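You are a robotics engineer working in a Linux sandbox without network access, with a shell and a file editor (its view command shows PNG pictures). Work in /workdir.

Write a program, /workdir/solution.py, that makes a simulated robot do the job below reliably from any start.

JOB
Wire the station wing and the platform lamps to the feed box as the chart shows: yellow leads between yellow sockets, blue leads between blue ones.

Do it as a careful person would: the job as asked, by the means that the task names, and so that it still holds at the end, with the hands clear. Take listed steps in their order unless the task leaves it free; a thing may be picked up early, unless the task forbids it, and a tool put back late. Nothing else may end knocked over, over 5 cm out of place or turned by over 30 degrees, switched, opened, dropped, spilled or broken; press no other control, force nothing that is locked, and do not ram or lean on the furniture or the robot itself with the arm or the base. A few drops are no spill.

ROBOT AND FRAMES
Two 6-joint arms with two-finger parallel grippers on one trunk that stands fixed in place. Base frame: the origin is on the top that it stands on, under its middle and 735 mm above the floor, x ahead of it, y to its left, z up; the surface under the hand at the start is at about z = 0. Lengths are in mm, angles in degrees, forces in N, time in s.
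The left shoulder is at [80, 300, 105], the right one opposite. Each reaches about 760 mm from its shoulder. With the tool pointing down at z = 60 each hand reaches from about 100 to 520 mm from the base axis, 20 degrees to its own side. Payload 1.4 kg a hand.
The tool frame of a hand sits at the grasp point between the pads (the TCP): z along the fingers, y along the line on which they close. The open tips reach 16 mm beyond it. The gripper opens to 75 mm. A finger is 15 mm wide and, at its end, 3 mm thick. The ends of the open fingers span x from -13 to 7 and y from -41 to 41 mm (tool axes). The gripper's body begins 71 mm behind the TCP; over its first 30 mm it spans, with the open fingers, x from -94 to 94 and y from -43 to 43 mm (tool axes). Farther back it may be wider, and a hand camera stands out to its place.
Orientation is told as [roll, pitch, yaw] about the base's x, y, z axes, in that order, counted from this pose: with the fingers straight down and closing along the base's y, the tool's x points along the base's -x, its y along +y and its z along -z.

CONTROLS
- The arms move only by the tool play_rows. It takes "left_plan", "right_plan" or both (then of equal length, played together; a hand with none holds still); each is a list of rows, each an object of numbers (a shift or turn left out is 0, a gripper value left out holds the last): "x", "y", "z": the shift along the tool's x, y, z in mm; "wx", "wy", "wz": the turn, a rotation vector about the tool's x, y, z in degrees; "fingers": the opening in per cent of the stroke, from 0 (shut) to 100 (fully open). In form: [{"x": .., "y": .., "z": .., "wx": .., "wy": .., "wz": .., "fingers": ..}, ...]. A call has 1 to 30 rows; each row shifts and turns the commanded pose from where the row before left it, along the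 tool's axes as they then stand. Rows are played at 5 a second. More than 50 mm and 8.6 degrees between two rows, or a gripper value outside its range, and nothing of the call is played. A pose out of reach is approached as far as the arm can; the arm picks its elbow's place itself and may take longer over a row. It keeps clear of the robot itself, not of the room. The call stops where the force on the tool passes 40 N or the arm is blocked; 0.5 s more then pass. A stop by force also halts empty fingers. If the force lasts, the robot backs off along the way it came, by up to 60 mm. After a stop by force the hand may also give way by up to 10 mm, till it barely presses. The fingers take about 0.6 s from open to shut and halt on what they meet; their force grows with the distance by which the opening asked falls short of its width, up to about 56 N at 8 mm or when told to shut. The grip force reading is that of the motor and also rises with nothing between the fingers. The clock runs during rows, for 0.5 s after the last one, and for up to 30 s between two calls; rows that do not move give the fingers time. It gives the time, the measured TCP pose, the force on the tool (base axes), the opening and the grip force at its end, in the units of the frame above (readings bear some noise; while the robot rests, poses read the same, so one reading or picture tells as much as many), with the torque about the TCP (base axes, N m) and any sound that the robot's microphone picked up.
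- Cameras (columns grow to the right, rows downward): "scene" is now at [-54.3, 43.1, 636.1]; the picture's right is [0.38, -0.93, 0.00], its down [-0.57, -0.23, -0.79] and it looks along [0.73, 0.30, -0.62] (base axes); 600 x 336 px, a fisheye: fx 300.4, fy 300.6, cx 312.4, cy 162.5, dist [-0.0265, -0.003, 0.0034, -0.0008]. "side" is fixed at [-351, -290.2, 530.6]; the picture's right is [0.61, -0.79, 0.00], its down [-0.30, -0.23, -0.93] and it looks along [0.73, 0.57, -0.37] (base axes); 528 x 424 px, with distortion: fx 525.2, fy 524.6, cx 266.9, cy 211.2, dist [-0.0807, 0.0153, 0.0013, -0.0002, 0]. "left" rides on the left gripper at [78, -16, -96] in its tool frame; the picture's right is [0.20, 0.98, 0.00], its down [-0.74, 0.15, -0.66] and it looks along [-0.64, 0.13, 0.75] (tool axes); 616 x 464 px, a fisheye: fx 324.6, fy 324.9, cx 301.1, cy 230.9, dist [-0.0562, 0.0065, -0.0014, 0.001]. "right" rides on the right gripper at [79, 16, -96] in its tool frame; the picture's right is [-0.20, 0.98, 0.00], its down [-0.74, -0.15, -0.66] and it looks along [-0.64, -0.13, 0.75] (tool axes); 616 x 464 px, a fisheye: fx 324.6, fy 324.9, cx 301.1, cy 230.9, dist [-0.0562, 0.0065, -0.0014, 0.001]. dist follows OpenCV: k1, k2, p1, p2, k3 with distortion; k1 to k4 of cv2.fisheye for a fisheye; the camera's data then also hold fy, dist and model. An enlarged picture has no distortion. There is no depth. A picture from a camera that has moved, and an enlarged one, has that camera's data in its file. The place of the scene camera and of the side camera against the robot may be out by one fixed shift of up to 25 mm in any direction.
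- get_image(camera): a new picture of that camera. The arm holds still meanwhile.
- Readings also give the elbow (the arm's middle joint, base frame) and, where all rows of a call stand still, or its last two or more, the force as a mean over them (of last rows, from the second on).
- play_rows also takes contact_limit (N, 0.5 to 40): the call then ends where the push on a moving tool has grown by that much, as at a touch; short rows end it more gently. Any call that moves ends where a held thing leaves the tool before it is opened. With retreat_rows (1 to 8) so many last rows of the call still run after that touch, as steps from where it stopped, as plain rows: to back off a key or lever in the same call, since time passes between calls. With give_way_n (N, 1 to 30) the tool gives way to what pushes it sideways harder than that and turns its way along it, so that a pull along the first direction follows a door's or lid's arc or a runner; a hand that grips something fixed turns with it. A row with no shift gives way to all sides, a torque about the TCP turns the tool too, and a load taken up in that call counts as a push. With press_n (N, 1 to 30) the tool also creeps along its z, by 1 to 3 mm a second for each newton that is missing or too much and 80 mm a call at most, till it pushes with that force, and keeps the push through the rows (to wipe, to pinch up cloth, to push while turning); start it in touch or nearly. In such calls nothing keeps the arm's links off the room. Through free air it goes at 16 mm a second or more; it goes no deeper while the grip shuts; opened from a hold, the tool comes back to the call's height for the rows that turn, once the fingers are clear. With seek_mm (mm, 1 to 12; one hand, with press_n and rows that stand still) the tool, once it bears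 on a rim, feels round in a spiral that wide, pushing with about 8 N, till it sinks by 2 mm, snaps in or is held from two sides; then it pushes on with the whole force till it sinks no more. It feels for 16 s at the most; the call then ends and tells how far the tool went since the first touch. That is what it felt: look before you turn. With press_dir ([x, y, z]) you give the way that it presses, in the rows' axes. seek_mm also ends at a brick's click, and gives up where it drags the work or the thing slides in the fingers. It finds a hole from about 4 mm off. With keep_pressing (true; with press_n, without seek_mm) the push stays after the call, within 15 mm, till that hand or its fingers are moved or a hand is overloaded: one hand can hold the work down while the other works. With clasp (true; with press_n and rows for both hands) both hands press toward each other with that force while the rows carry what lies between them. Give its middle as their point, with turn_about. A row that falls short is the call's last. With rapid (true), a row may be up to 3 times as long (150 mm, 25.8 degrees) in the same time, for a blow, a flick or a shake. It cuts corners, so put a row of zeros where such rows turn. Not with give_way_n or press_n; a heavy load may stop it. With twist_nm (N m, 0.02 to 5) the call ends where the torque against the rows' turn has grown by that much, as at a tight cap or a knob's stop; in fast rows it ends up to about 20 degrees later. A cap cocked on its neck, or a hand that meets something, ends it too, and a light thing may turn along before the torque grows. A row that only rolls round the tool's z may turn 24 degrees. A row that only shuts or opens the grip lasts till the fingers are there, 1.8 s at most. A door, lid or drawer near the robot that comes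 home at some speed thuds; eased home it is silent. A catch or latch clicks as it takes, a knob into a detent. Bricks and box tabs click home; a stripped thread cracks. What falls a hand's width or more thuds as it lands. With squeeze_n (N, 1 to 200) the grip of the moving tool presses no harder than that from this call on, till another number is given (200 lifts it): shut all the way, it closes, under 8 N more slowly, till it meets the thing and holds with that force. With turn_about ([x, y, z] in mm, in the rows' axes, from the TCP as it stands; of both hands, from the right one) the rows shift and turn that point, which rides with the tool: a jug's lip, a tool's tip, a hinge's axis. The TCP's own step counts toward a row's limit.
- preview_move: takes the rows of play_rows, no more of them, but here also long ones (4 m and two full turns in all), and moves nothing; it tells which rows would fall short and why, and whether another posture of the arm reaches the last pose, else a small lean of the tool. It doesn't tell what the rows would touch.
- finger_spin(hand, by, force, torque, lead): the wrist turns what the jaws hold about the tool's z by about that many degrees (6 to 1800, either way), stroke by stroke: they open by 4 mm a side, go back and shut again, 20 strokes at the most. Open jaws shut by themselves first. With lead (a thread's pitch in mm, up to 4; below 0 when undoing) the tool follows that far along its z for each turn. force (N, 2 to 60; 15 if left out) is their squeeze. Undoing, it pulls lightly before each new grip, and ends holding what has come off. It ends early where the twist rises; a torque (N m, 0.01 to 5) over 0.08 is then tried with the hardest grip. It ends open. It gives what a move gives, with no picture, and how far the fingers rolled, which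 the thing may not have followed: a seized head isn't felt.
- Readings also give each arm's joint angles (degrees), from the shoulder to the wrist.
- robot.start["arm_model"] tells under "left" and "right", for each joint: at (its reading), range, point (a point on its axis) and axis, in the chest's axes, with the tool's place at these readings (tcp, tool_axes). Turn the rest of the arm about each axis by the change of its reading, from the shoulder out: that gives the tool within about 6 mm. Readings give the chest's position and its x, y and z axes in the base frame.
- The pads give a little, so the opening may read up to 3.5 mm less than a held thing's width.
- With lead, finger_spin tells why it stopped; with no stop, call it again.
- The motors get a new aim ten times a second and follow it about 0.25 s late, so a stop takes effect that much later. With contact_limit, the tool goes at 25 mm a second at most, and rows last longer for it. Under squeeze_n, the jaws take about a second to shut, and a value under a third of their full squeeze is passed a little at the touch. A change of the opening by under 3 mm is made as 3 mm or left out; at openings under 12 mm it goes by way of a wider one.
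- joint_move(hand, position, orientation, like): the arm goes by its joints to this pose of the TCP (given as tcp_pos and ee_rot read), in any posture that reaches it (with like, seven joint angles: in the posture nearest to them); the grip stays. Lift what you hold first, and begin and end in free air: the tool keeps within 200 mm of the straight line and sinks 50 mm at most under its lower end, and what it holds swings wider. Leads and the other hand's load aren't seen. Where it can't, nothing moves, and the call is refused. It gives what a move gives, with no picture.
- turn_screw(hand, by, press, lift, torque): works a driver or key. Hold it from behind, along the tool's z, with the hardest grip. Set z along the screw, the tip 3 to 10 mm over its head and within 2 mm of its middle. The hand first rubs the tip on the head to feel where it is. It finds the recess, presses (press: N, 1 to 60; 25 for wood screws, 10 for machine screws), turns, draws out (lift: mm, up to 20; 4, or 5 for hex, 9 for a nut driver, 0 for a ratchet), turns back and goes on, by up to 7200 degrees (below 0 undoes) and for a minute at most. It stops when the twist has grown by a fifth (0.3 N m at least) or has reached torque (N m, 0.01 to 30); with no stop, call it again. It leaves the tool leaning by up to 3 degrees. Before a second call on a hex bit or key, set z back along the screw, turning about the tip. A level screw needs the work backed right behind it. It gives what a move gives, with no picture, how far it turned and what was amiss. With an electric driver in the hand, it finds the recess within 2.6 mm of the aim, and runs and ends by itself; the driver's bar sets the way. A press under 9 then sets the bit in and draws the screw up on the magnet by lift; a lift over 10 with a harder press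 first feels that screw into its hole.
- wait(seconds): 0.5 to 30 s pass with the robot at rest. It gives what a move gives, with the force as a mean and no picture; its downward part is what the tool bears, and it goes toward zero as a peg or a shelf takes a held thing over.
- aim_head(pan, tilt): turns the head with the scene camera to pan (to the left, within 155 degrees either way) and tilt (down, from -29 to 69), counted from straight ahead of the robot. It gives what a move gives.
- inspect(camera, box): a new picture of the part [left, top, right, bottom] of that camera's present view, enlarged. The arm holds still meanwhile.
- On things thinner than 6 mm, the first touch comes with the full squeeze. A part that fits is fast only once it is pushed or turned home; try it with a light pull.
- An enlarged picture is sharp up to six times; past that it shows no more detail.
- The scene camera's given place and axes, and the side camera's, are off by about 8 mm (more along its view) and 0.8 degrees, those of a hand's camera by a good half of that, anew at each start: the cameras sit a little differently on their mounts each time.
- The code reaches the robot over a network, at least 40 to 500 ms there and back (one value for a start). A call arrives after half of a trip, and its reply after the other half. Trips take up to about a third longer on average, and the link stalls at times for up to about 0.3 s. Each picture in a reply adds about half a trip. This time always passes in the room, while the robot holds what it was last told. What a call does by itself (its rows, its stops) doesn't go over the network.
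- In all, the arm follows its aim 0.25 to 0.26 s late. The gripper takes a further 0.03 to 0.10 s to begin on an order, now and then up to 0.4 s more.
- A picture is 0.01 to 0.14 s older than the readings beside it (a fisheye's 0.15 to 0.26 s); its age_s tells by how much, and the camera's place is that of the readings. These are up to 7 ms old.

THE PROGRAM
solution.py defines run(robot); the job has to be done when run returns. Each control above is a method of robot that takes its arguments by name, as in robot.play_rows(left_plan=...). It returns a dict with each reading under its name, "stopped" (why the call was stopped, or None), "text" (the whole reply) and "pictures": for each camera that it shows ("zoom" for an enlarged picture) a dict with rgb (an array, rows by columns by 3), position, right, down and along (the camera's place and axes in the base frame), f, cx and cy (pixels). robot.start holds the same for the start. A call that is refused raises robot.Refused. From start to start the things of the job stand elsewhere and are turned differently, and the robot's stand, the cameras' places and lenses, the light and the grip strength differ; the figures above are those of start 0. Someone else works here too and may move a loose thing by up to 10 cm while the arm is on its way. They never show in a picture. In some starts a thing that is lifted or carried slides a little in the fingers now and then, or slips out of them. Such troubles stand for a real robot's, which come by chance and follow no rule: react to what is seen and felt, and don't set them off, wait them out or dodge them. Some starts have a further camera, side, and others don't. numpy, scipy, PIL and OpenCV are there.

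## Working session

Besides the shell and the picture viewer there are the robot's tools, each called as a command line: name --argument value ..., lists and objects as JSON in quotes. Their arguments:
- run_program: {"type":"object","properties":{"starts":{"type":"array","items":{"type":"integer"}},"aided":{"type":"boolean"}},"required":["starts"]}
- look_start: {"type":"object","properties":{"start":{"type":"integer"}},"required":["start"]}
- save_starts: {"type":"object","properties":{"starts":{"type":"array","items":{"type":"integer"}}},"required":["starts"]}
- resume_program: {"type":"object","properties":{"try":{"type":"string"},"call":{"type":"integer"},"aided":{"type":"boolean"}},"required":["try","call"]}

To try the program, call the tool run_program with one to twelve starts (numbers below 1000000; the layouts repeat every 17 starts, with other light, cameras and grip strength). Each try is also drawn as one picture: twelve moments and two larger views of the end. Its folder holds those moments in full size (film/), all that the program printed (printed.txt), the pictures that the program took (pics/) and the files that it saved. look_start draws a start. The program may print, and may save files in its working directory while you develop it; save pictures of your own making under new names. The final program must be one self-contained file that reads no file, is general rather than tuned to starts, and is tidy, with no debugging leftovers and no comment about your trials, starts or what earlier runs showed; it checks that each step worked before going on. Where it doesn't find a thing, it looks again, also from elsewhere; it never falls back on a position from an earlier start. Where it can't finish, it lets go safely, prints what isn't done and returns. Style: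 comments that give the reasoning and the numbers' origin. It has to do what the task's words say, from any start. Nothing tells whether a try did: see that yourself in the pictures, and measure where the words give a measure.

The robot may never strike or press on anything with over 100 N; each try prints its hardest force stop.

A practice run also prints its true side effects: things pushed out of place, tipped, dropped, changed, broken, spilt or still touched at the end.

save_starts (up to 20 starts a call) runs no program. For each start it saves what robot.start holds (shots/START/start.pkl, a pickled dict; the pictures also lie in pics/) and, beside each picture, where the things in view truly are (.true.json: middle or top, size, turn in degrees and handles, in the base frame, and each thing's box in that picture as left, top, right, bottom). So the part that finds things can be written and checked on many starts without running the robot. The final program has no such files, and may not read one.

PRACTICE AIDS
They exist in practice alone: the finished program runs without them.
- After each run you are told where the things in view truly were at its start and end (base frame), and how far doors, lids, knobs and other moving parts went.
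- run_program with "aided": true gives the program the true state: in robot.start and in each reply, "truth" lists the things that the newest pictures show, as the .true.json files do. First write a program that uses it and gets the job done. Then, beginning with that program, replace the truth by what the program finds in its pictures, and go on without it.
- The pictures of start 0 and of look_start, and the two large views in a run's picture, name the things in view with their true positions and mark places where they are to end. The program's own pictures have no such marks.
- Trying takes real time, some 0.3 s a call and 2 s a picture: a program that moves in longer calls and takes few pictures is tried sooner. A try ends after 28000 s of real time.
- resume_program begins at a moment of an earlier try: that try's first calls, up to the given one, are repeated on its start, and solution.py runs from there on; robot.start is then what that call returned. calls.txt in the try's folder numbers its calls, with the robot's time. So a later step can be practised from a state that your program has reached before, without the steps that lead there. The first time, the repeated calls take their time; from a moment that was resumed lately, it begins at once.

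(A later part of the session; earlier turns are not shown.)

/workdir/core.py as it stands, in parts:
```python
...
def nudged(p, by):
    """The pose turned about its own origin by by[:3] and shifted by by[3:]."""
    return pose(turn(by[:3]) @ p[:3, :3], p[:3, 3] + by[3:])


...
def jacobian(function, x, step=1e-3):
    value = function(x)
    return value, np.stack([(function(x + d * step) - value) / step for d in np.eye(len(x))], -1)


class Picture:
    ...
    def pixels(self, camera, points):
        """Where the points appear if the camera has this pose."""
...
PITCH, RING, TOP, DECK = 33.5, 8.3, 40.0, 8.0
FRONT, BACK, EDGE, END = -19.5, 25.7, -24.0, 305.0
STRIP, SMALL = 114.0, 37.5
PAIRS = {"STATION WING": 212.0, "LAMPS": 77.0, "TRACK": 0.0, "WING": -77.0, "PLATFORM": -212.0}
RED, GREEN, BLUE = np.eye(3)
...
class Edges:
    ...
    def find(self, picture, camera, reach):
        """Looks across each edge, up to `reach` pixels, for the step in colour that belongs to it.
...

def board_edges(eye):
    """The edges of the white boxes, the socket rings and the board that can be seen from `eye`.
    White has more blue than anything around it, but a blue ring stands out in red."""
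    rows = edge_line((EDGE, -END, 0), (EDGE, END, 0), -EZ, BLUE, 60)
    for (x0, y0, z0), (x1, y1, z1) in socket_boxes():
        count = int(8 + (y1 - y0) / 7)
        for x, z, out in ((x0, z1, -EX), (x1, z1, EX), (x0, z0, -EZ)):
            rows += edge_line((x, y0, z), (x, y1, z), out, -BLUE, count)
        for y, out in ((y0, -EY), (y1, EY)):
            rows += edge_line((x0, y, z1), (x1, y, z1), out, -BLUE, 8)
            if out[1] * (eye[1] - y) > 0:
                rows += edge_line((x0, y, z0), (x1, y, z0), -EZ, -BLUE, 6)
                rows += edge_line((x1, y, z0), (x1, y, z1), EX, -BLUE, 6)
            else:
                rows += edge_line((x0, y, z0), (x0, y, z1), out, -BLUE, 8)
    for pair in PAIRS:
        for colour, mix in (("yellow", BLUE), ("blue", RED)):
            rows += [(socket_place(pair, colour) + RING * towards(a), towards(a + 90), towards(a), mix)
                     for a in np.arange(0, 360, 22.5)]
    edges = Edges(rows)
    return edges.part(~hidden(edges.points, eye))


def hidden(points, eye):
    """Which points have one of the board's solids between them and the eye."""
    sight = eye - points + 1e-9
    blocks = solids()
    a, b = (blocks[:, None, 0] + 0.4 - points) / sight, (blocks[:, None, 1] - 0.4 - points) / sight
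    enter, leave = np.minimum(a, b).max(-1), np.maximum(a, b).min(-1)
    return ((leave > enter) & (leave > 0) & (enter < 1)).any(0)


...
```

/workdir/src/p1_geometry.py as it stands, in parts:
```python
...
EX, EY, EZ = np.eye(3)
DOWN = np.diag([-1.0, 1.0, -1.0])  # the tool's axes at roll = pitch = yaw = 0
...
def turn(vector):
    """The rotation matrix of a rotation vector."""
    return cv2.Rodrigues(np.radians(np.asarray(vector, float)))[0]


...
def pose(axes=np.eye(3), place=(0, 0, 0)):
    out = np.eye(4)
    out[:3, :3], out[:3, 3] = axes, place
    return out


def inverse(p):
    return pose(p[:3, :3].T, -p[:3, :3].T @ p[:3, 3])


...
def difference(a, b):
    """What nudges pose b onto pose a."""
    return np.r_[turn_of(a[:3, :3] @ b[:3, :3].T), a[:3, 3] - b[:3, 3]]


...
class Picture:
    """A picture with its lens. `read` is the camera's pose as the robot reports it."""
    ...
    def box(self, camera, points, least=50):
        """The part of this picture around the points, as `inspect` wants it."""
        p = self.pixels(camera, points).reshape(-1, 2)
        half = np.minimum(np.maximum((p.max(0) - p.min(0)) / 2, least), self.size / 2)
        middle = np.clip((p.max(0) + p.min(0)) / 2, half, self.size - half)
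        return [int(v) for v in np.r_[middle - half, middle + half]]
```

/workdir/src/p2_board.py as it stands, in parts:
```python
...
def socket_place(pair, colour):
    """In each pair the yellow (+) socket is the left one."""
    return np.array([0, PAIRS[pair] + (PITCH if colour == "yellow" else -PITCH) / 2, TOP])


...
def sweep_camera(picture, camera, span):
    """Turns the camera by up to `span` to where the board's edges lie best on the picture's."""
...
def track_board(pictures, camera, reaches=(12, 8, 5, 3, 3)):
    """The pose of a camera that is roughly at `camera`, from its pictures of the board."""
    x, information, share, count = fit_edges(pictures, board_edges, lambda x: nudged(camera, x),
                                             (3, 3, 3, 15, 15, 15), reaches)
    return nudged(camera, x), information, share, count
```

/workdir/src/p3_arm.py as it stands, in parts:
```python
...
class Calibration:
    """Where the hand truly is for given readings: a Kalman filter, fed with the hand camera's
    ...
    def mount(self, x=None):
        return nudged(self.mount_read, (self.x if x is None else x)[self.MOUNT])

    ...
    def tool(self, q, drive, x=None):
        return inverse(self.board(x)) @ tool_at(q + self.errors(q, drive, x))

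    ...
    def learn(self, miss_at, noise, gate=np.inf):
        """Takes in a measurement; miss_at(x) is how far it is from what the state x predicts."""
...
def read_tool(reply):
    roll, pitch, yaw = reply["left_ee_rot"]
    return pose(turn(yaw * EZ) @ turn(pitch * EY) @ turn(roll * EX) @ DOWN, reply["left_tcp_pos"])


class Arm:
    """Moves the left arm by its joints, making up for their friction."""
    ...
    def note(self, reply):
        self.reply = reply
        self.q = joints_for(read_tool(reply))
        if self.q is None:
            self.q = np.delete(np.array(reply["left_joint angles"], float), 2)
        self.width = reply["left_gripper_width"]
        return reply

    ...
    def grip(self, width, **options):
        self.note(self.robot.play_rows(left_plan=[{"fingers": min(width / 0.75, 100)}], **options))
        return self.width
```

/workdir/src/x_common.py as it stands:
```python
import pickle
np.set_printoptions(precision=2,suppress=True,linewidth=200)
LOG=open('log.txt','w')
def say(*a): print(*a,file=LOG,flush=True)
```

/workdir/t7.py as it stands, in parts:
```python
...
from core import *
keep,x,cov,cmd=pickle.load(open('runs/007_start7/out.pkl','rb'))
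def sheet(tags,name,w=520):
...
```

View /workdir/v/a.png

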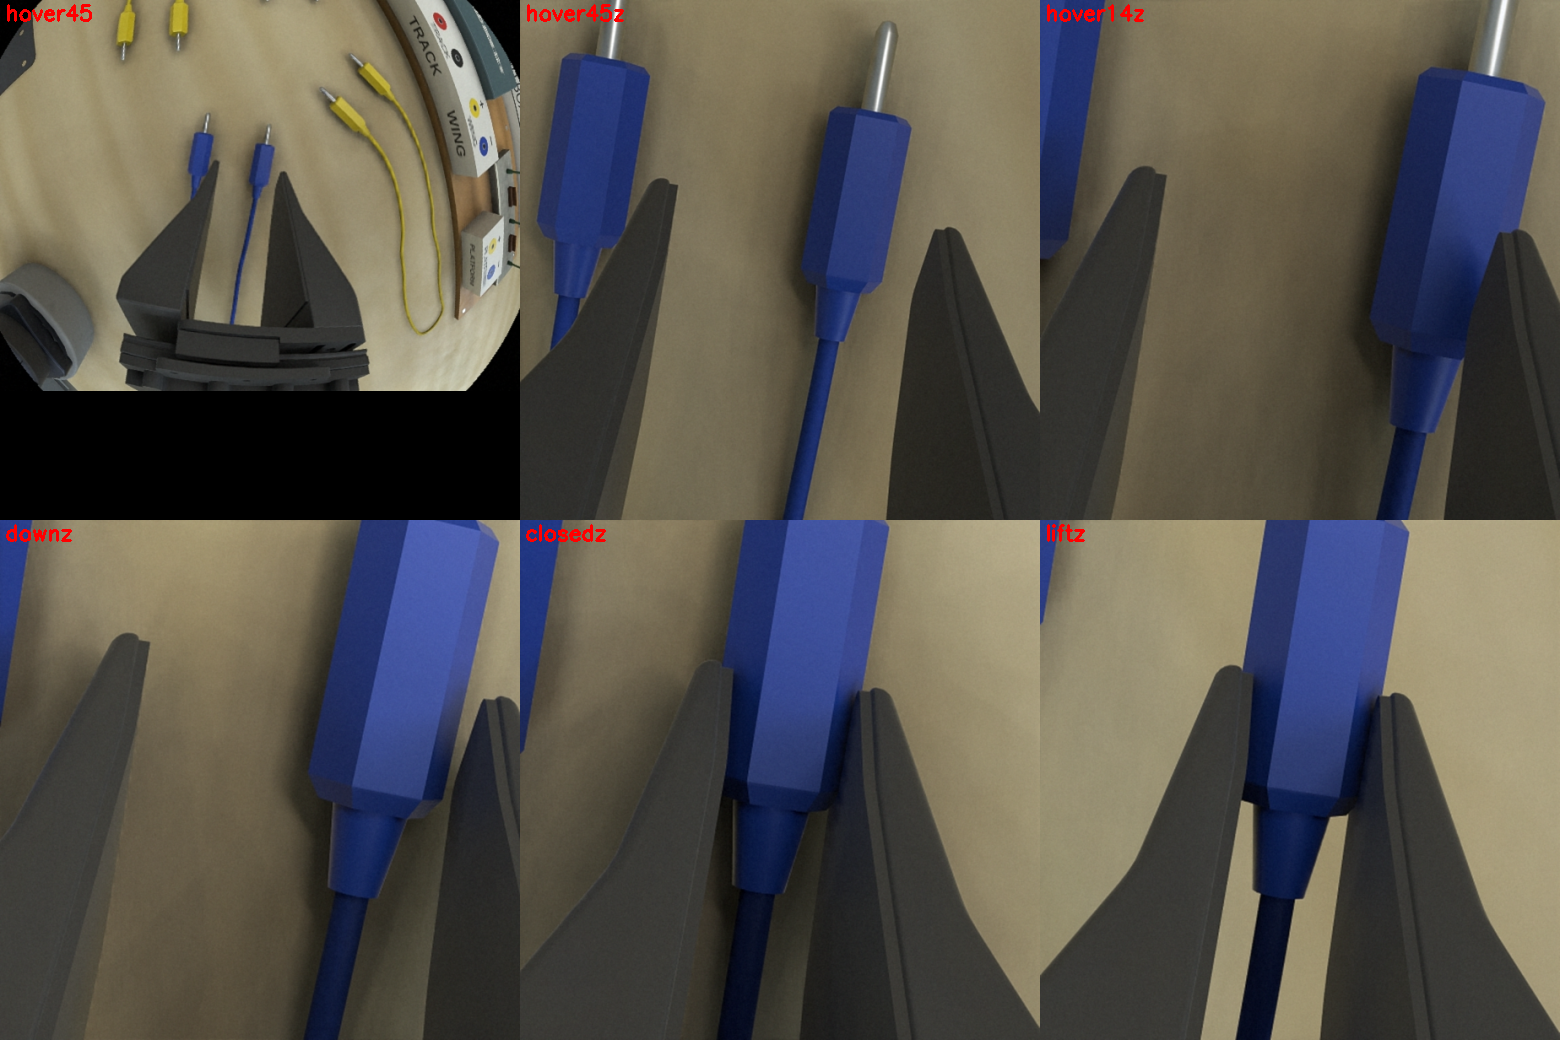

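View /workdir/v/b.png

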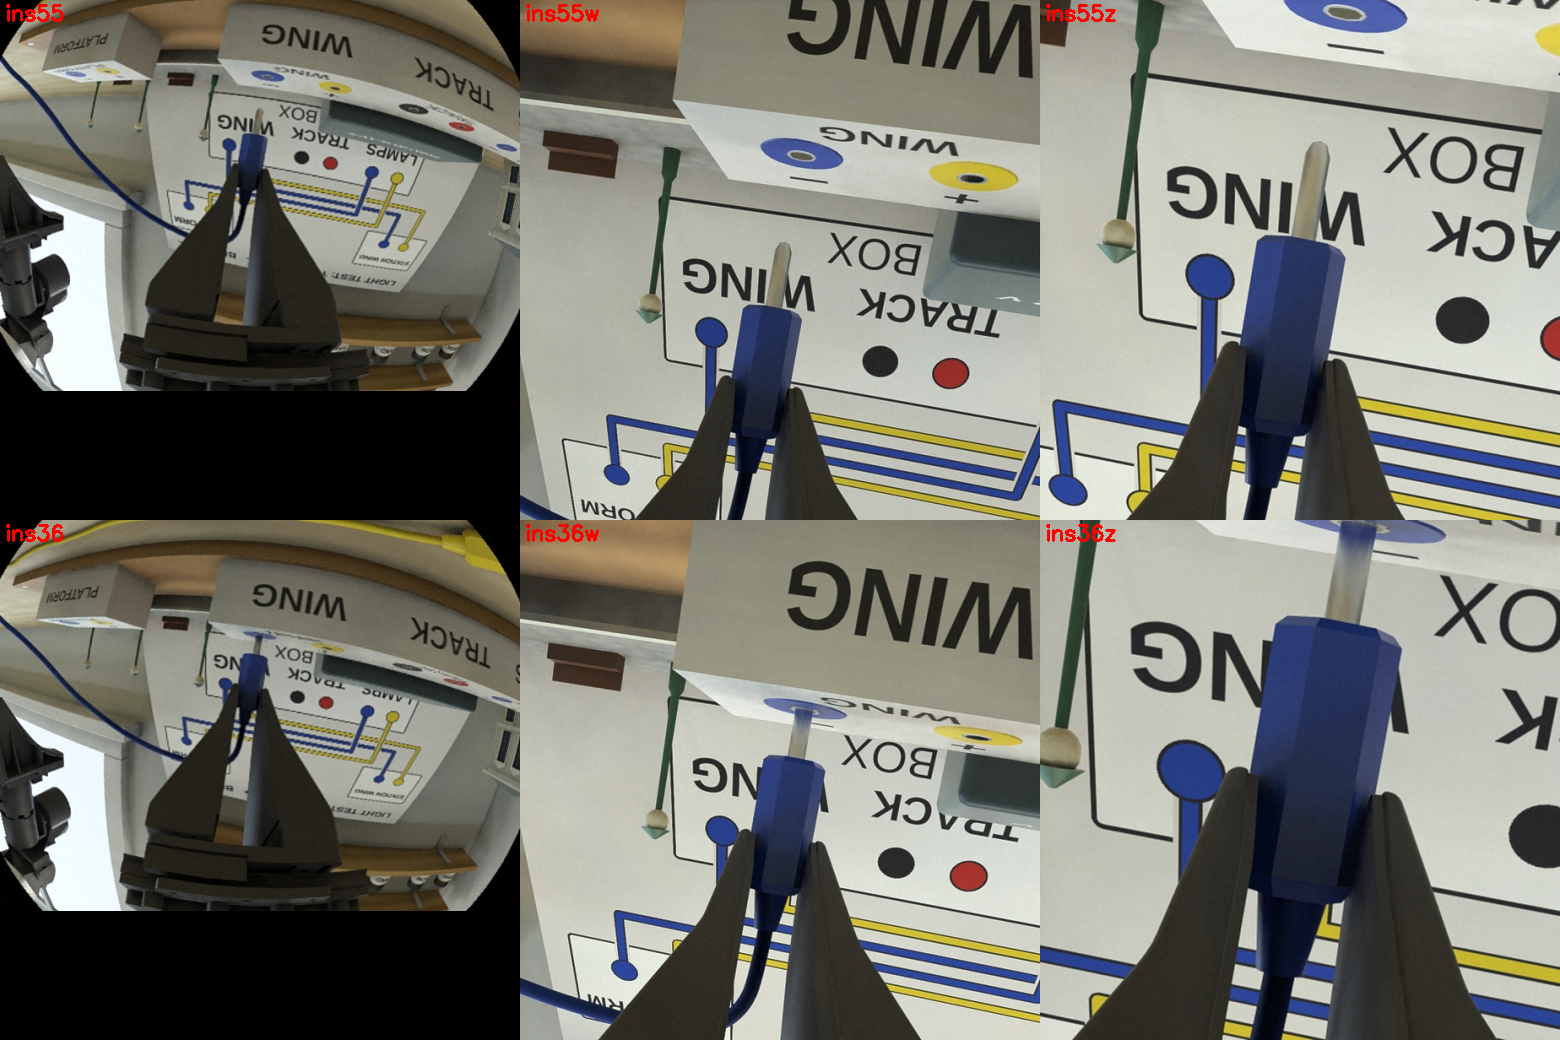

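```bash
cd /workdir && tail -8 runs/007_start7/calls.txt | cut -c1-200; cat build.py; cat > src/x_help.py <<'E'
class Dev:
    def __init__(s,robot,cal,wide,command=None):
        s.robot=robot; s.arm=Arm(robot); s.cal=cal; s.wide=wide; s.keep={}
        if command is not None: s.arm.command=command
    def now(s): return s.cal.tool(s.arm.q,s.arm.drive)
    def look(s,span=0,tag=None,learn=True):
        cal,arm=s.cal,s.arm
        r=s.robot.get_image(camera='left'); p=Picture(r['pictures']['left']); q,dr=arm.q,arm.drive
        c0=s.now()@cal.mount(); c=sweep_camera(p,c0,span) if span else c0
        c,info,share,count=track_board([p],c,(12,12,8,5,3,3))
        k=None
        if learn and share>.6 and count>60:
            noise=np.linalg.inv(info+np.eye(6)*1e-3)+np.diag(np.square([.15,.15,.15,.5,.5,.5]))
            k=cal.learn(lambda x:difference(cal.tool(q,dr,x)@cal.mount(x),c),noise,8)
        say('look',tag,difference(c,c0),round(share,2),count,k)
        if tag: s.keep[tag]=(r['pictures']['left'],c,s.now(),cal.mount(),r.get('truth'))
        return c
    def zoom(s,tag,pts,least=50):
        c=s.now()@s.cal.mount(); r=s.robot.inspect(camera='left',box=s.wide.box(c,pts,least)); s.keep[tag]=(r['pictures']['zoom'],c,s.now(),s.cal.mount(),r.get('truth')); return r
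    def save(s): pickle.dump((s.keep,s.cal.x,s.cal.covariance,s.arm.command),open('out.pkl','wb'))
def hand(az,tilt,place,point=(0,0,0)):
    R=turn(az*EZ)@turn(tilt*EY)@DOWN; return pose(R,np.array(place,float)-R@point)
E
cat > src/x2.py <<'E'
def run(robot):
    keep,x,cov,cmd=pickle.load(open('/workdir/runs/007_start7/out.pkl','rb'))
    st=pickle.load(open('/workdir/shots/7/start.pkl','rb')); wide=Picture(st['pictures']['left'])
    cal=Calibration(inverse(read_tool(st))@wide.read,pose(turn(1.3*EZ),(410.5,82.8,0))); cal.x,cal.covariance=x,cov
    robot.start.update(robot.wait(seconds=0.5))
    d=Dev(robot,cal,wide,cmd); arm=d.arm; S=socket_place('WING','blue')
    def show(tag):
        r=d.zoom(tag,[S,S+[0,0,36]],90); say(tag,arm.reply['t'],arm.q,arm.reply['left_contact_force'],arm.reply['stopped'],[(t['centre'],t['tilt'],t['foot_top_z']) for t in r['truth'] if t['name']=='blue plug' and t['centre'][2]>20], d.now()[:3,3]); say(arm.reply['text'][:400])
    show('a')
    down=(d.now()[:3,:3].T@[0,0,-1]).tolist()
    arm.note(robot.play_rows(left_plan=[{'x':0}]*5,press_n=6,press_dir=down)); show('b')
    arm.note(robot.play_rows(left_plan=[{'x':0}]*5,press_n=12,press_dir=down)); show('c')
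    arm.note(robot.play_rows(left_plan=[{'x':0}]*5,press_n=25,press_dir=down,seek_mm=3)); show('d')
    arm.note(robot.play_rows(left_plan=[{'x':0}]*10,press_n=30,press_dir=down)); show('e')
    arm.grip(22); show('f')
    d.save()
E
python3 build.py src/x_common.py src/x_help.py src/x2.py
cat > sheet.py <<'E'
import pickle,numpy as np,cv2,sys
def sheet(ims,name,w=520,n=3):
    out=[]
    for t,im in ims:
        im=cv2.resize(im.astype(np.uint8),(w,int(im.shape[0]*w/im.shape[1])),interpolation=cv2.INTER_AREA)
        out.append((t,im))
    h=min(max(i.shape[0] for _,i in out),w)
    ims=[]
    for t,im in out:
        c=np.zeros((h,w,3),np.uint8); c[:min(h,im.shape[0])]=im[:h]
        cv2.putText(c,str(t),(5,20),0,.6,(255,0,0),2); ims.append(c)
    while len(ims)%n: ims.append(np.zeros_like(ims[0]))
    cv2.imwrite(name,np.vstack([np.hstack(ims[i:i+n]) for i in range(0,len(ims),n)])[...,::-1])
if __name__=='__main__':
    keep=pickle.load(open(sys.argv[1]+'/out.pkl','rb'))[0]
    tags=sys.argv[4:] or list(keep)
    sheet([(t,keep[t][0]['rgb']) for t in tags],'v/a.png',int(sys.argv[2]),int(sys.argv[3]))
E
```

```text
42 58.1 s inspect
43 59.3 s play_rows
44 60.3 s play_rows
45 61.4 s play_rows
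46 62.4 s play_rows
47 62.5 s get_image
48 62.7 s inspect
49 62.9 s inspect
import sys,glob
parts=sorted(glob.glob('/workdir/src/p[0-9]_*.py'))
src=''.join(open(p).read() for p in parts)
open('/workdir/core.py','w').write(src)
for extra in sys.argv[1:]: src+='\n\n'+open(extra).read()
open('/workdir/solution.py','w').write(src)
```

resume_program --try "007_start7" --call 49 --aided true

```text
start 7: the program ran to its end; ended at 89 s after 12 calls; force stops 1, the hardest at 90 N; side effects: none; picture: runs/008_start7/film.png
truly, at the start (base frame, mm): yellow lead middle [250.0, 306.0, 2.0]; yellow plug middle [179.0, 169.0, 6.0], turned 160.0 degrees; yellow plug middle [216.0, 156.0, 6.0], turned 160.0 degrees; yellow lead middle [338.0, -89.0, 2.0]; yellow plug middle [299.0, 50.0, 6.0], turned -153.0 degrees; yellow plug middle [335.0, 69.0, 6.0], turned -153.0 degrees; blue lead middle [341.0, 318.0, 2.0]; blue plug middle [287.0, 173.0, 6.0], turned 167.0 degrees; blue plug middle [326.0, 164.0, 6.0], turned 167.0 degrees; blue lead middle [128.0, -75.0, 2.0]; blue plug middle [197.0, 63.0, 6.0], turned 146.0 degrees; blue plug middle [230.0, 40.0, 6.0], turned 146.0 degrees; wiring chart middle [635.0, 29.0, 133.0], turned -90.0 degrees; scatter jar middle [703.0, 265.0, 396.0], turned -102.0 degrees; scatter jar middle [703.0, 371.0, 396.0], turned -93.0 degrees; scatter jar middle [703.0, 159.0, 396.0], turned -75.0 degrees
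truly, at the end (base frame, mm): yellow lead middle [250.0, 306.0, 2.0]; yellow plug middle [179.0, 169.0, 6.0], turned 160.0 degrees; yellow plug middle [216.0, 156.0, 6.0], turned 160.0 degrees; yellow lead middle [338.0, -89.0, 2.0]; yellow plug middle [299.0, 50.0, 6.0], turned -153.0 degrees; yellow plug middle [335.0, 69.0, 6.0], turned -153.0 degrees; blue lead middle [341.0, 318.0, 2.0]; blue plug middle [287.0, 173.0, 6.0], turned 167.0 degrees; blue plug middle [326.0, 164.0, 6.0], turned 167.0 degrees; blue lead middle [334.0, -102.0, 18.0]; blue plug middle [192.0, 62.0, 6.0], turned -148.0 degrees; blue plug middle [436.0, -29.0, 50.0], turned -115.0 degrees; wiring chart middle [635.0, 29.0, 133.0], turned -90.0 degrees; scatter jar middle [703.0, -135.0, 396.0], turned -102.0 degrees; scatter jar middle [703.0, -29.0, 396.0], turned -93.0 degrees
```

```bash
cd /workdir && cat runs/008_start7/log.txt | cut -c1-420; python3 sheet.py runs/008_start7 420 3
```

```text
a 64.0 [ 49.36  14.93 114.3    2.09 118.68  22.23] [-5.5, 4.1, 0.5] None [([411.0, -15.0, 62.0], 1, [37.0, 86.0])] [-10.42 -89.34  76.06]
t: 64.0
left_tcp_pos: [409.1, -6.6, 70.6]
left_ee_rot: [0.9, -54.6, -14.4]
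left_contact_force: [-5.5, 4.1, 0.5]
left_mean force: [-4.54, 4.21, 0.72]
left_ft_torque: [0.11, 0.06, 0.0]
left_gripper_width: 11.2
left_grasp_force: 53.2
left_joint angles: [49.4, 14.9, 0.0, 114.4, 2.0, 118.8, 22.3]
left_elbow: [117.0, 233.1, 360.0]
right_tcp_pos: [399.3, -292.2, 122.6]
right_ee_rot: [1.2, 0.5, -0.5]
righ
b 65.8 [ 49.27  15.35 114.35   0.99 118.9   22.29] [-4.1, 5.3, 3.8] None [([413.0, -16.0, 62.0], 5, [37.0, 87.0])] [ -7.56 -90.15  75.54]
t: 65.8
left_tcp_pos: [411.8, -7.8, 70.0]
left_ee_rot: [0.4, -55.2, -13.7]
left_contact_force: [-4.1, 5.3, 3.8]
left_mean force: [-4.3, 4.34, 3.35]
left_ft_torque: [0.17, 0.15, -0.04]
left_gripper_width: 11.2
left_grasp_force: 53.0
left_joint angles: [49.3, 15.4, 0.0, 114.4, 0.9, 118.9, 22.3]
left_elbow: [118.8, 232.0, 360.1]
right_tcp_pos: [399.3, -292.2, 122.6]
right_ee_rot: [1.2, 0.5, -0.5]
rig
c 67.6 [ 49.37  16.39 115.07  -2.63 120.22  22.37] [-7.8, 5.4, 10.5] None [([418.0, -17.0, 61.0], 19, [35.0, 87.0])] [ -1.73 -93.44  73.52]
t: 67.6
left_tcp_pos: [417.6, -10.5, 67.6]
left_ee_rot: [-0.5, -57.2, -12.0]
left_contact_force: [-7.8, 5.4, 10.5]
left_mean force: [-5.21, 4.19, 7.43]
left_ft_torque: [0.24, 0.13, -0.03]
left_gripper_width: 10.0
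left_grasp_force: 53.0
left_joint angles: [49.4, 16.4, 0.0, 115.0, -2.6, 120.2, 22.4]
left_elbow: [122.0, 228.1, 358.0]
right_tcp_pos: [399.3, -292.2, 122.6]
right_ee_rot: [1.2, 0.5, -0.6
d 84.6 [ 49.76  14.72 125.08 -19.48 122.4   24.7 ] [-5.8, 5.1, 9.2] None [([417.0, -13.0, 61.0], 17, [35.0, 87.0])] [ -4.75 -89.04  72.39]
t: 84.6
left_tcp_pos: [416.2, -7.0, 64.2]
left_ee_rot: [-15.1, -63.8, 3.3]
left_contact_force: [-5.8, 5.1, 9.2]
left_mean force: [-4.12, 3.5, 8.69]
left_ft_torque: [0.01, 0.02, 0.03]
left_gripper_width: 9.6
left_grasp_force: 52.7
left_joint angles: [49.8, 14.7, 0.0, 125.1, -19.5, 122.5, 24.7]
left_elbow: [116.0, 233.1, 360.2]
right_tcp_pos: [399.2, -292.2, 122.6]
right_ee_rot: [1.2, 0.5, -0.6]
rig
e 87.3 [ 51.87  19.07 126.4  -29.   129.59  21.79] [-24.3, 15.7, 26.1] None [([420.0, -15.0, 61.0], 23, [35.0, 86.0])] [ -0.04 -90.24  62.63]
t: 87.3
left_tcp_pos: [421.6, -9.4, 55.4]
left_ee_rot: [-11.3, -69.5, 2.9]
left_contact_force: [-24.3, 15.7, 26.1]
left_mean force: [-15.6, 11.34, 19.78]
left_ft_torque: [0.33, -0.19, -0.1]
left_gripper_width: 10.0
left_grasp_force: 53.0
left_joint angles: [51.9, 19.0, 0.0, 126.5, -29.1, 129.5, 21.8]
left_elbow: [124.9, 216.8, 355.1]
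right_tcp_pos: [399.2, -292.2, 122.6]
right_ee_rot: [1.2, 0.5, -
f 88.4 [ 51.09  19.95 126.35 -29.44 124.38  23.19] [-1.3, 2.6, 7.9] stopped in row 1 (left hand): the force on the tool passed its limit at 90 N (the readings are from after the stop); the commanded pose is now the measured one [([420.0, -24.0, 63.0], 37, [39.0, 86.0])] [  -1.39 -100.51   54.22]
t: 88.4
left_tcp_pos: [420.2, -19.5, 46.7]
left_ee_rot: [-17.4, -67.0, 5.2]
left_contact_force: [-1.3, 2.6, 7.9]
left_mean force: [-19.13, 13.52, 24.42]
left_ft_torque: [0.23, 1.39, -0.42]
left_gripper_width: 22.0
left_grasp_force: 0.1
left_joint angles: [51.1, 19.9, 0.0, 126.3, -29.4, 124.5, 23.2]
left_elbow: [129.0, 214.0, 353.0]
right_tcp_pos: [399.2, -292.2, 122.6]
right_ee_rot: [1.2, 0.5, -0.
```

View /workdir/v/a.png

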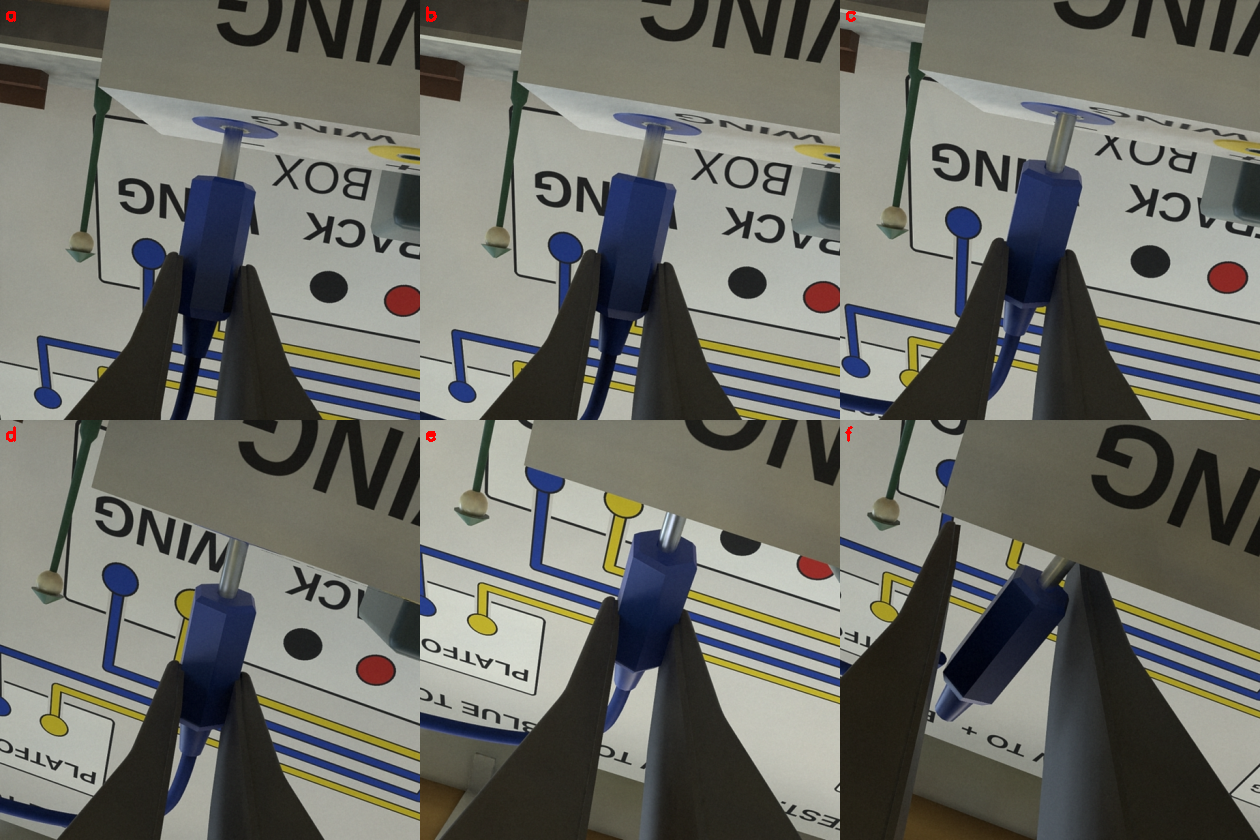

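```bash
cd /workdir
sed -n 1,40p t3.py; python3 - <<'E'
import pickle
d=pickle.load(open('/workdir/runs/006_start7/out.pkl','rb'))
print(type(d),len(d))
if isinstance(d,dict):
    for k,v in d.items(): print(k,type(v),len(v))
else:
    for v in d: print(type(v),len(v))
c=pickle.load(open('/workdir/cal7.pkl','rb')); print(type(c),len(c)); print(c[0] if isinstance(c,list) else c.keys())
E
```

```text
import sys; sys.path.insert(0,'src')
from track import *
from scipy.optimize import least_squares
def chain(q):
    ax=[];pt=[]
    p=np.array([60,300,105.]); ax.append([0,0,-1.]);pt.append(p)
    a=Rz(-q[0]); p=p+a@[20,0,0]; ax.append(a[:,1]);pt.append(p)
    a=a@Ry(q[1]); p=p+a@[0,0,264]; ax.append(a[:,1]);pt.append(p)
    a=a@Ry(q[2]-90); p=p+a@[245,0,60]; ax.append(a[:,1]);pt.append(p)
    a=a@Ry(q[3]-90); p=p+a@[0,0,-74]; ax.append(a[:,0]);pt.append(p)
    a=a@Rx(q[4]-90); ax.append(a[:,2]);pt.append(p)
    a=a@Rz(q[5])@DOWN
    return np.array(ax),np.array(pt),p+a@[44,0,166.3],a
def torque(q):
    ax,pt,p,R=chain(q)
    M=[(1,1.3,(pt[1]+pt[2])/2),(2,1.0,(pt[2]+pt[3])/2),(3,.45,(pt[3]+pt[4])/2),(4,.4,pt[4]),(5,.8,p+R@[-40,0,-95])]
    return np.array([sum(m*9.81*ax[j]@np.cross(c-pt[j],[0,0,-1])/1000 for k,m,c in M if k>=j) for j in range(6)])
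<class 'tuple'> 4
<class 'list'> 44
<class 'list'> 3
<class 'numpy.ndarray'> 3
<class 'numpy.ndarray'> 3Traceback (most recent call last):
  File "<stdin>", line 8, in <module>
ModuleNotFoundError: No module named 'devlib'
```

```bash
cd /workdir && cat t2.py | head -40; python3 - <<'E'
import pickle,sys
sys.path.insert(0,'src')
d=pickle.load(open('/workdir/runs/006_start7/out.pkl','rb'))
v=d[0][0]
print(type(v), v.keys() if isinstance(v,dict) else [type(a) for a in v])
c=pickle.load(open('/workdir/cal7.pkl','rb')); print(type(c),len(c)); print(c[0] if isinstance(c,list) else c.keys())
E
```

```text
import sys; sys.path.insert(0,'src')
from track import *
for s in (0,7):
    o,zz,bt,bR=pickle.load(open(f'runs/006_start{s}/out.pkl','rb')); res=[]
    for r,z,q in o:
        c=Cam(z['pictures']['left']); R0=bR.T@c.R; t0=bR.T@(c.t-bt)
        R1=coarse(c,R0,t0); R,t,info=track([c],R1,t0,reaches=(12,12,8,8,5,3,3))
        res.append((r,c,R,t,info['good'],info['n'],info['sd'],q))
    print(s,[round(a[4],2) for a in res])
    pickle.dump((res,bt,bR),open(f'cal{s}.pkl','wb'))
<class 'tuple'> [<class 'dict'>, <class 'dict'>, <class 'numpy.ndarray'>]
<class 'tuple'> 3Traceback (most recent call last):
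  File "<stdin>", line 6, in <module>
AttributeError: 'tuple' object has no attribute 'keys'
```

```bash
cd /workdir && cat > t8.py <<'E'
import pickle,sys; sys.path.insert(0,'src')
import core; from core import *
from scipy.optimize import least_squares
from scipy.sparse import lil_matrix
np.set_printoptions(precision=2,suppress=True,linewidth=200)
names='PITCH RING TOP DECK FRONT BACK EDGE STRIP SMALL P1 P2 P3 P4 SY SY2 RZ'.split()
b0=np.array([33.5,8.3,40,8,-19.5,25.7,-24,114,37.5,212,77,-77,-212,0,0,0.])
def edges(b,eye,keep=None):
    core.PITCH,core.RING,core.TOP,core.DECK,core.FRONT,core.BACK,core.EDGE,core.STRIP,core.SMALL=b[:9]
    core.PAIRS.update({'STATION WING':b[9],'LAMPS':b[10],'WING':b[11],'PLATFORM':b[12]})
    h=core.hidden; core.hidden=lambda p,e:np.zeros(len(p),bool)
    sv=core.STRIP,core.SMALL
    E=core.board_edges(eye); core.hidden=h
    E.points[-160:,2]+=b[15]
    return E
views=[]
for s in (0,7):
    o,zz,bt,bR=pickle.load(open(f'runs/006_start{s}/out.pkl','rb')); res=pickle.load(open(f'cal{s}.pkl','rb'))[0]
    for (r,z,q),c in zip(o,res):
        if c[4]>.8 and c[5]>200: views.append([Picture(z['pictures']['left']),pose(c[2],c[3]),s,r,q])
print(len(views))
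import re
src=open('core.py').read().replace('count = int(8 + (y1 - y0) / 7)','count = 40 if y1-y0>150 else 18'); exec(src[src.index('def board_edges'):src.index('def hidden')],core.__dict__)
b=b0.copy()
for it in range(4):
    H=np.zeros((len(b),len(b))); g=np.zeros(len(b)); allr=[]
    for v in views:
        p,c=v[:2]; eye=c[:3,3]
        E=edges(b,eye); vis=~hidden(E.points,eye)
        D=np.stack([edges(b+d*.01,eye).points-E.points for d in np.eye(len(b))],-1)/.01 
        found,normal,seen,good=E.find(p,c,3); good&=vis
        P,D,f,n=E.points[good],D[good],found[good],normal[good]
        for k in range(3):
            r,J=jacobian(lambda x:((p.pixels(nudged(c,x[:6]),P+D@x[6:])-f)*n).sum(1),np.zeros(6+len(b)))
            w=1/(1+(r/.4)**2)**2; A=J.T@(J*w[:,None]); y=J.T@(w*r)
            if k<2: c=nudged(c,-np.linalg.solve(A[:6,:6],y[:6]))
        v[1]=c; allr.append(r)
        S=A[6:,:6]@np.linalg.inv(A[:6,:6]); H+=A[6:,6:]-S@A[:6,6:]; g+=y[6:]-S@y[:6]
    gauge=np.zeros(len(b)); gauge[9]=1; gauge[12]=-1
    b=b-np.linalg.solve(H+np.eye(len(b))*1e-2+1e5*np.outer(gauge,gauge),g)
    print(np.median(np.abs(np.concatenate(allr))),dict(zip(names,b.round(2).tolist())))
pickle.dump([(v[1],v[2],v[3],v[4],v[0].read) for v in views],open('ba.pkl','wb'))
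E
time python3 t8.py
```

```text
58
0.15389754270398892 {'PITCH': 33.54, 'RING': 8.14, 'TOP': 40.11, 'DECK': 8.45, 'FRONT': -19.76, 'BACK': 25.69, 'EDGE': -23.93, 'STRIP': 114.26, 'SMALL': 37.54, 'P1': 212.01, 'P2': 76.97, 'P3': -76.96, 'P4': -211.99, 'SY': 0.0, 'SY2': 0.0, 'RZ': 0.01}
0.1145900654175626 {'PITCH': 33.56, 'RING': 8.08, 'TOP': 40.19, 'DECK': 8.65, 'FRONT': -19.83, 'BACK': 25.72, 'EDGE': -23.84, 'STRIP': 114.4, 'SMALL': 37.56, 'P1': 212.03, 'P2': 76.97, 'P3': -76.93, 'P4': -211.97, 'SY': 0.0, 'SY2': 0.0, 'RZ': 0.02}
0.10297325029295631 {'PITCH': 33.56, 'RING': 8.06, 'TOP': 40.23, 'DECK': 8.75, 'FRONT': -19.86, 'BACK': 25.74, 'EDGE': -23.79, 'STRIP': 114.46, 'SMALL': 37.57, 'P1': 212.04, 'P2': 76.96, 'P3': -76.92, 'P4': -211.96, 'SY': 0.0, 'SY2': 0.0, 'RZ': 0.02}
0.09937270960460971 {'PITCH': 33.57, 'RING': 8.05, 'TOP': 40.26, 'DECK': 8.8, 'FRONT': -19.88, 'BACK': 25.75, 'EDGE': -23.76, 'STRIP': 114.5, 'SMALL': 37.58, 'P1': 212.05, 'P2': 76.96, 'P3': -76.91, 'P4': -211.95, 'SY': 0.0, 'SY2': 0.0, 'RZ': 0.02}
real	0m20.345s
user	0m19.978s
sys	0m0.437s
```

```bash
cd /workdir && python3 - <<'E'
import pickle,numpy as np,cv2
keep=pickle.load(open('runs/007_start7/out.pkl','rb'))[0]
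def g(a): return (255*(a/255.)**.6).astype(np.uint8)
a=g(keep['ins55z'][0]['rgb'])[150:560,200:420]; b=g(keep['hover45z'][0]['rgb'])[10:420,290:510]; c=g(keep['ins55z'][0]['rgb'])[0:100,260:460]
a=cv2.resize(np.hstack([a,b]),None,fx=2,fy=2,interpolation=cv2.INTER_CUBIC); c=cv2.resize(c,(600,300),interpolation=cv2.INTER_CUBIC)
o=np.zeros((820,880+600,3),np.uint8); o[:,:880]=a; o[:300,880:]=c
d=g(keep['ins55w'][0]['rgb'])[140:250,270:616]; d=cv2.resize(d,(600,191),interpolation=cv2.INTER_CUBIC); o[320:511,880:]=d
cv2.imwrite('v/a.png',o[...,::-1]); print(keep['ins55z'][0]['f'],keep['hover45z'][0]['f'])
E
```

```text
1111.9 1359.8
```

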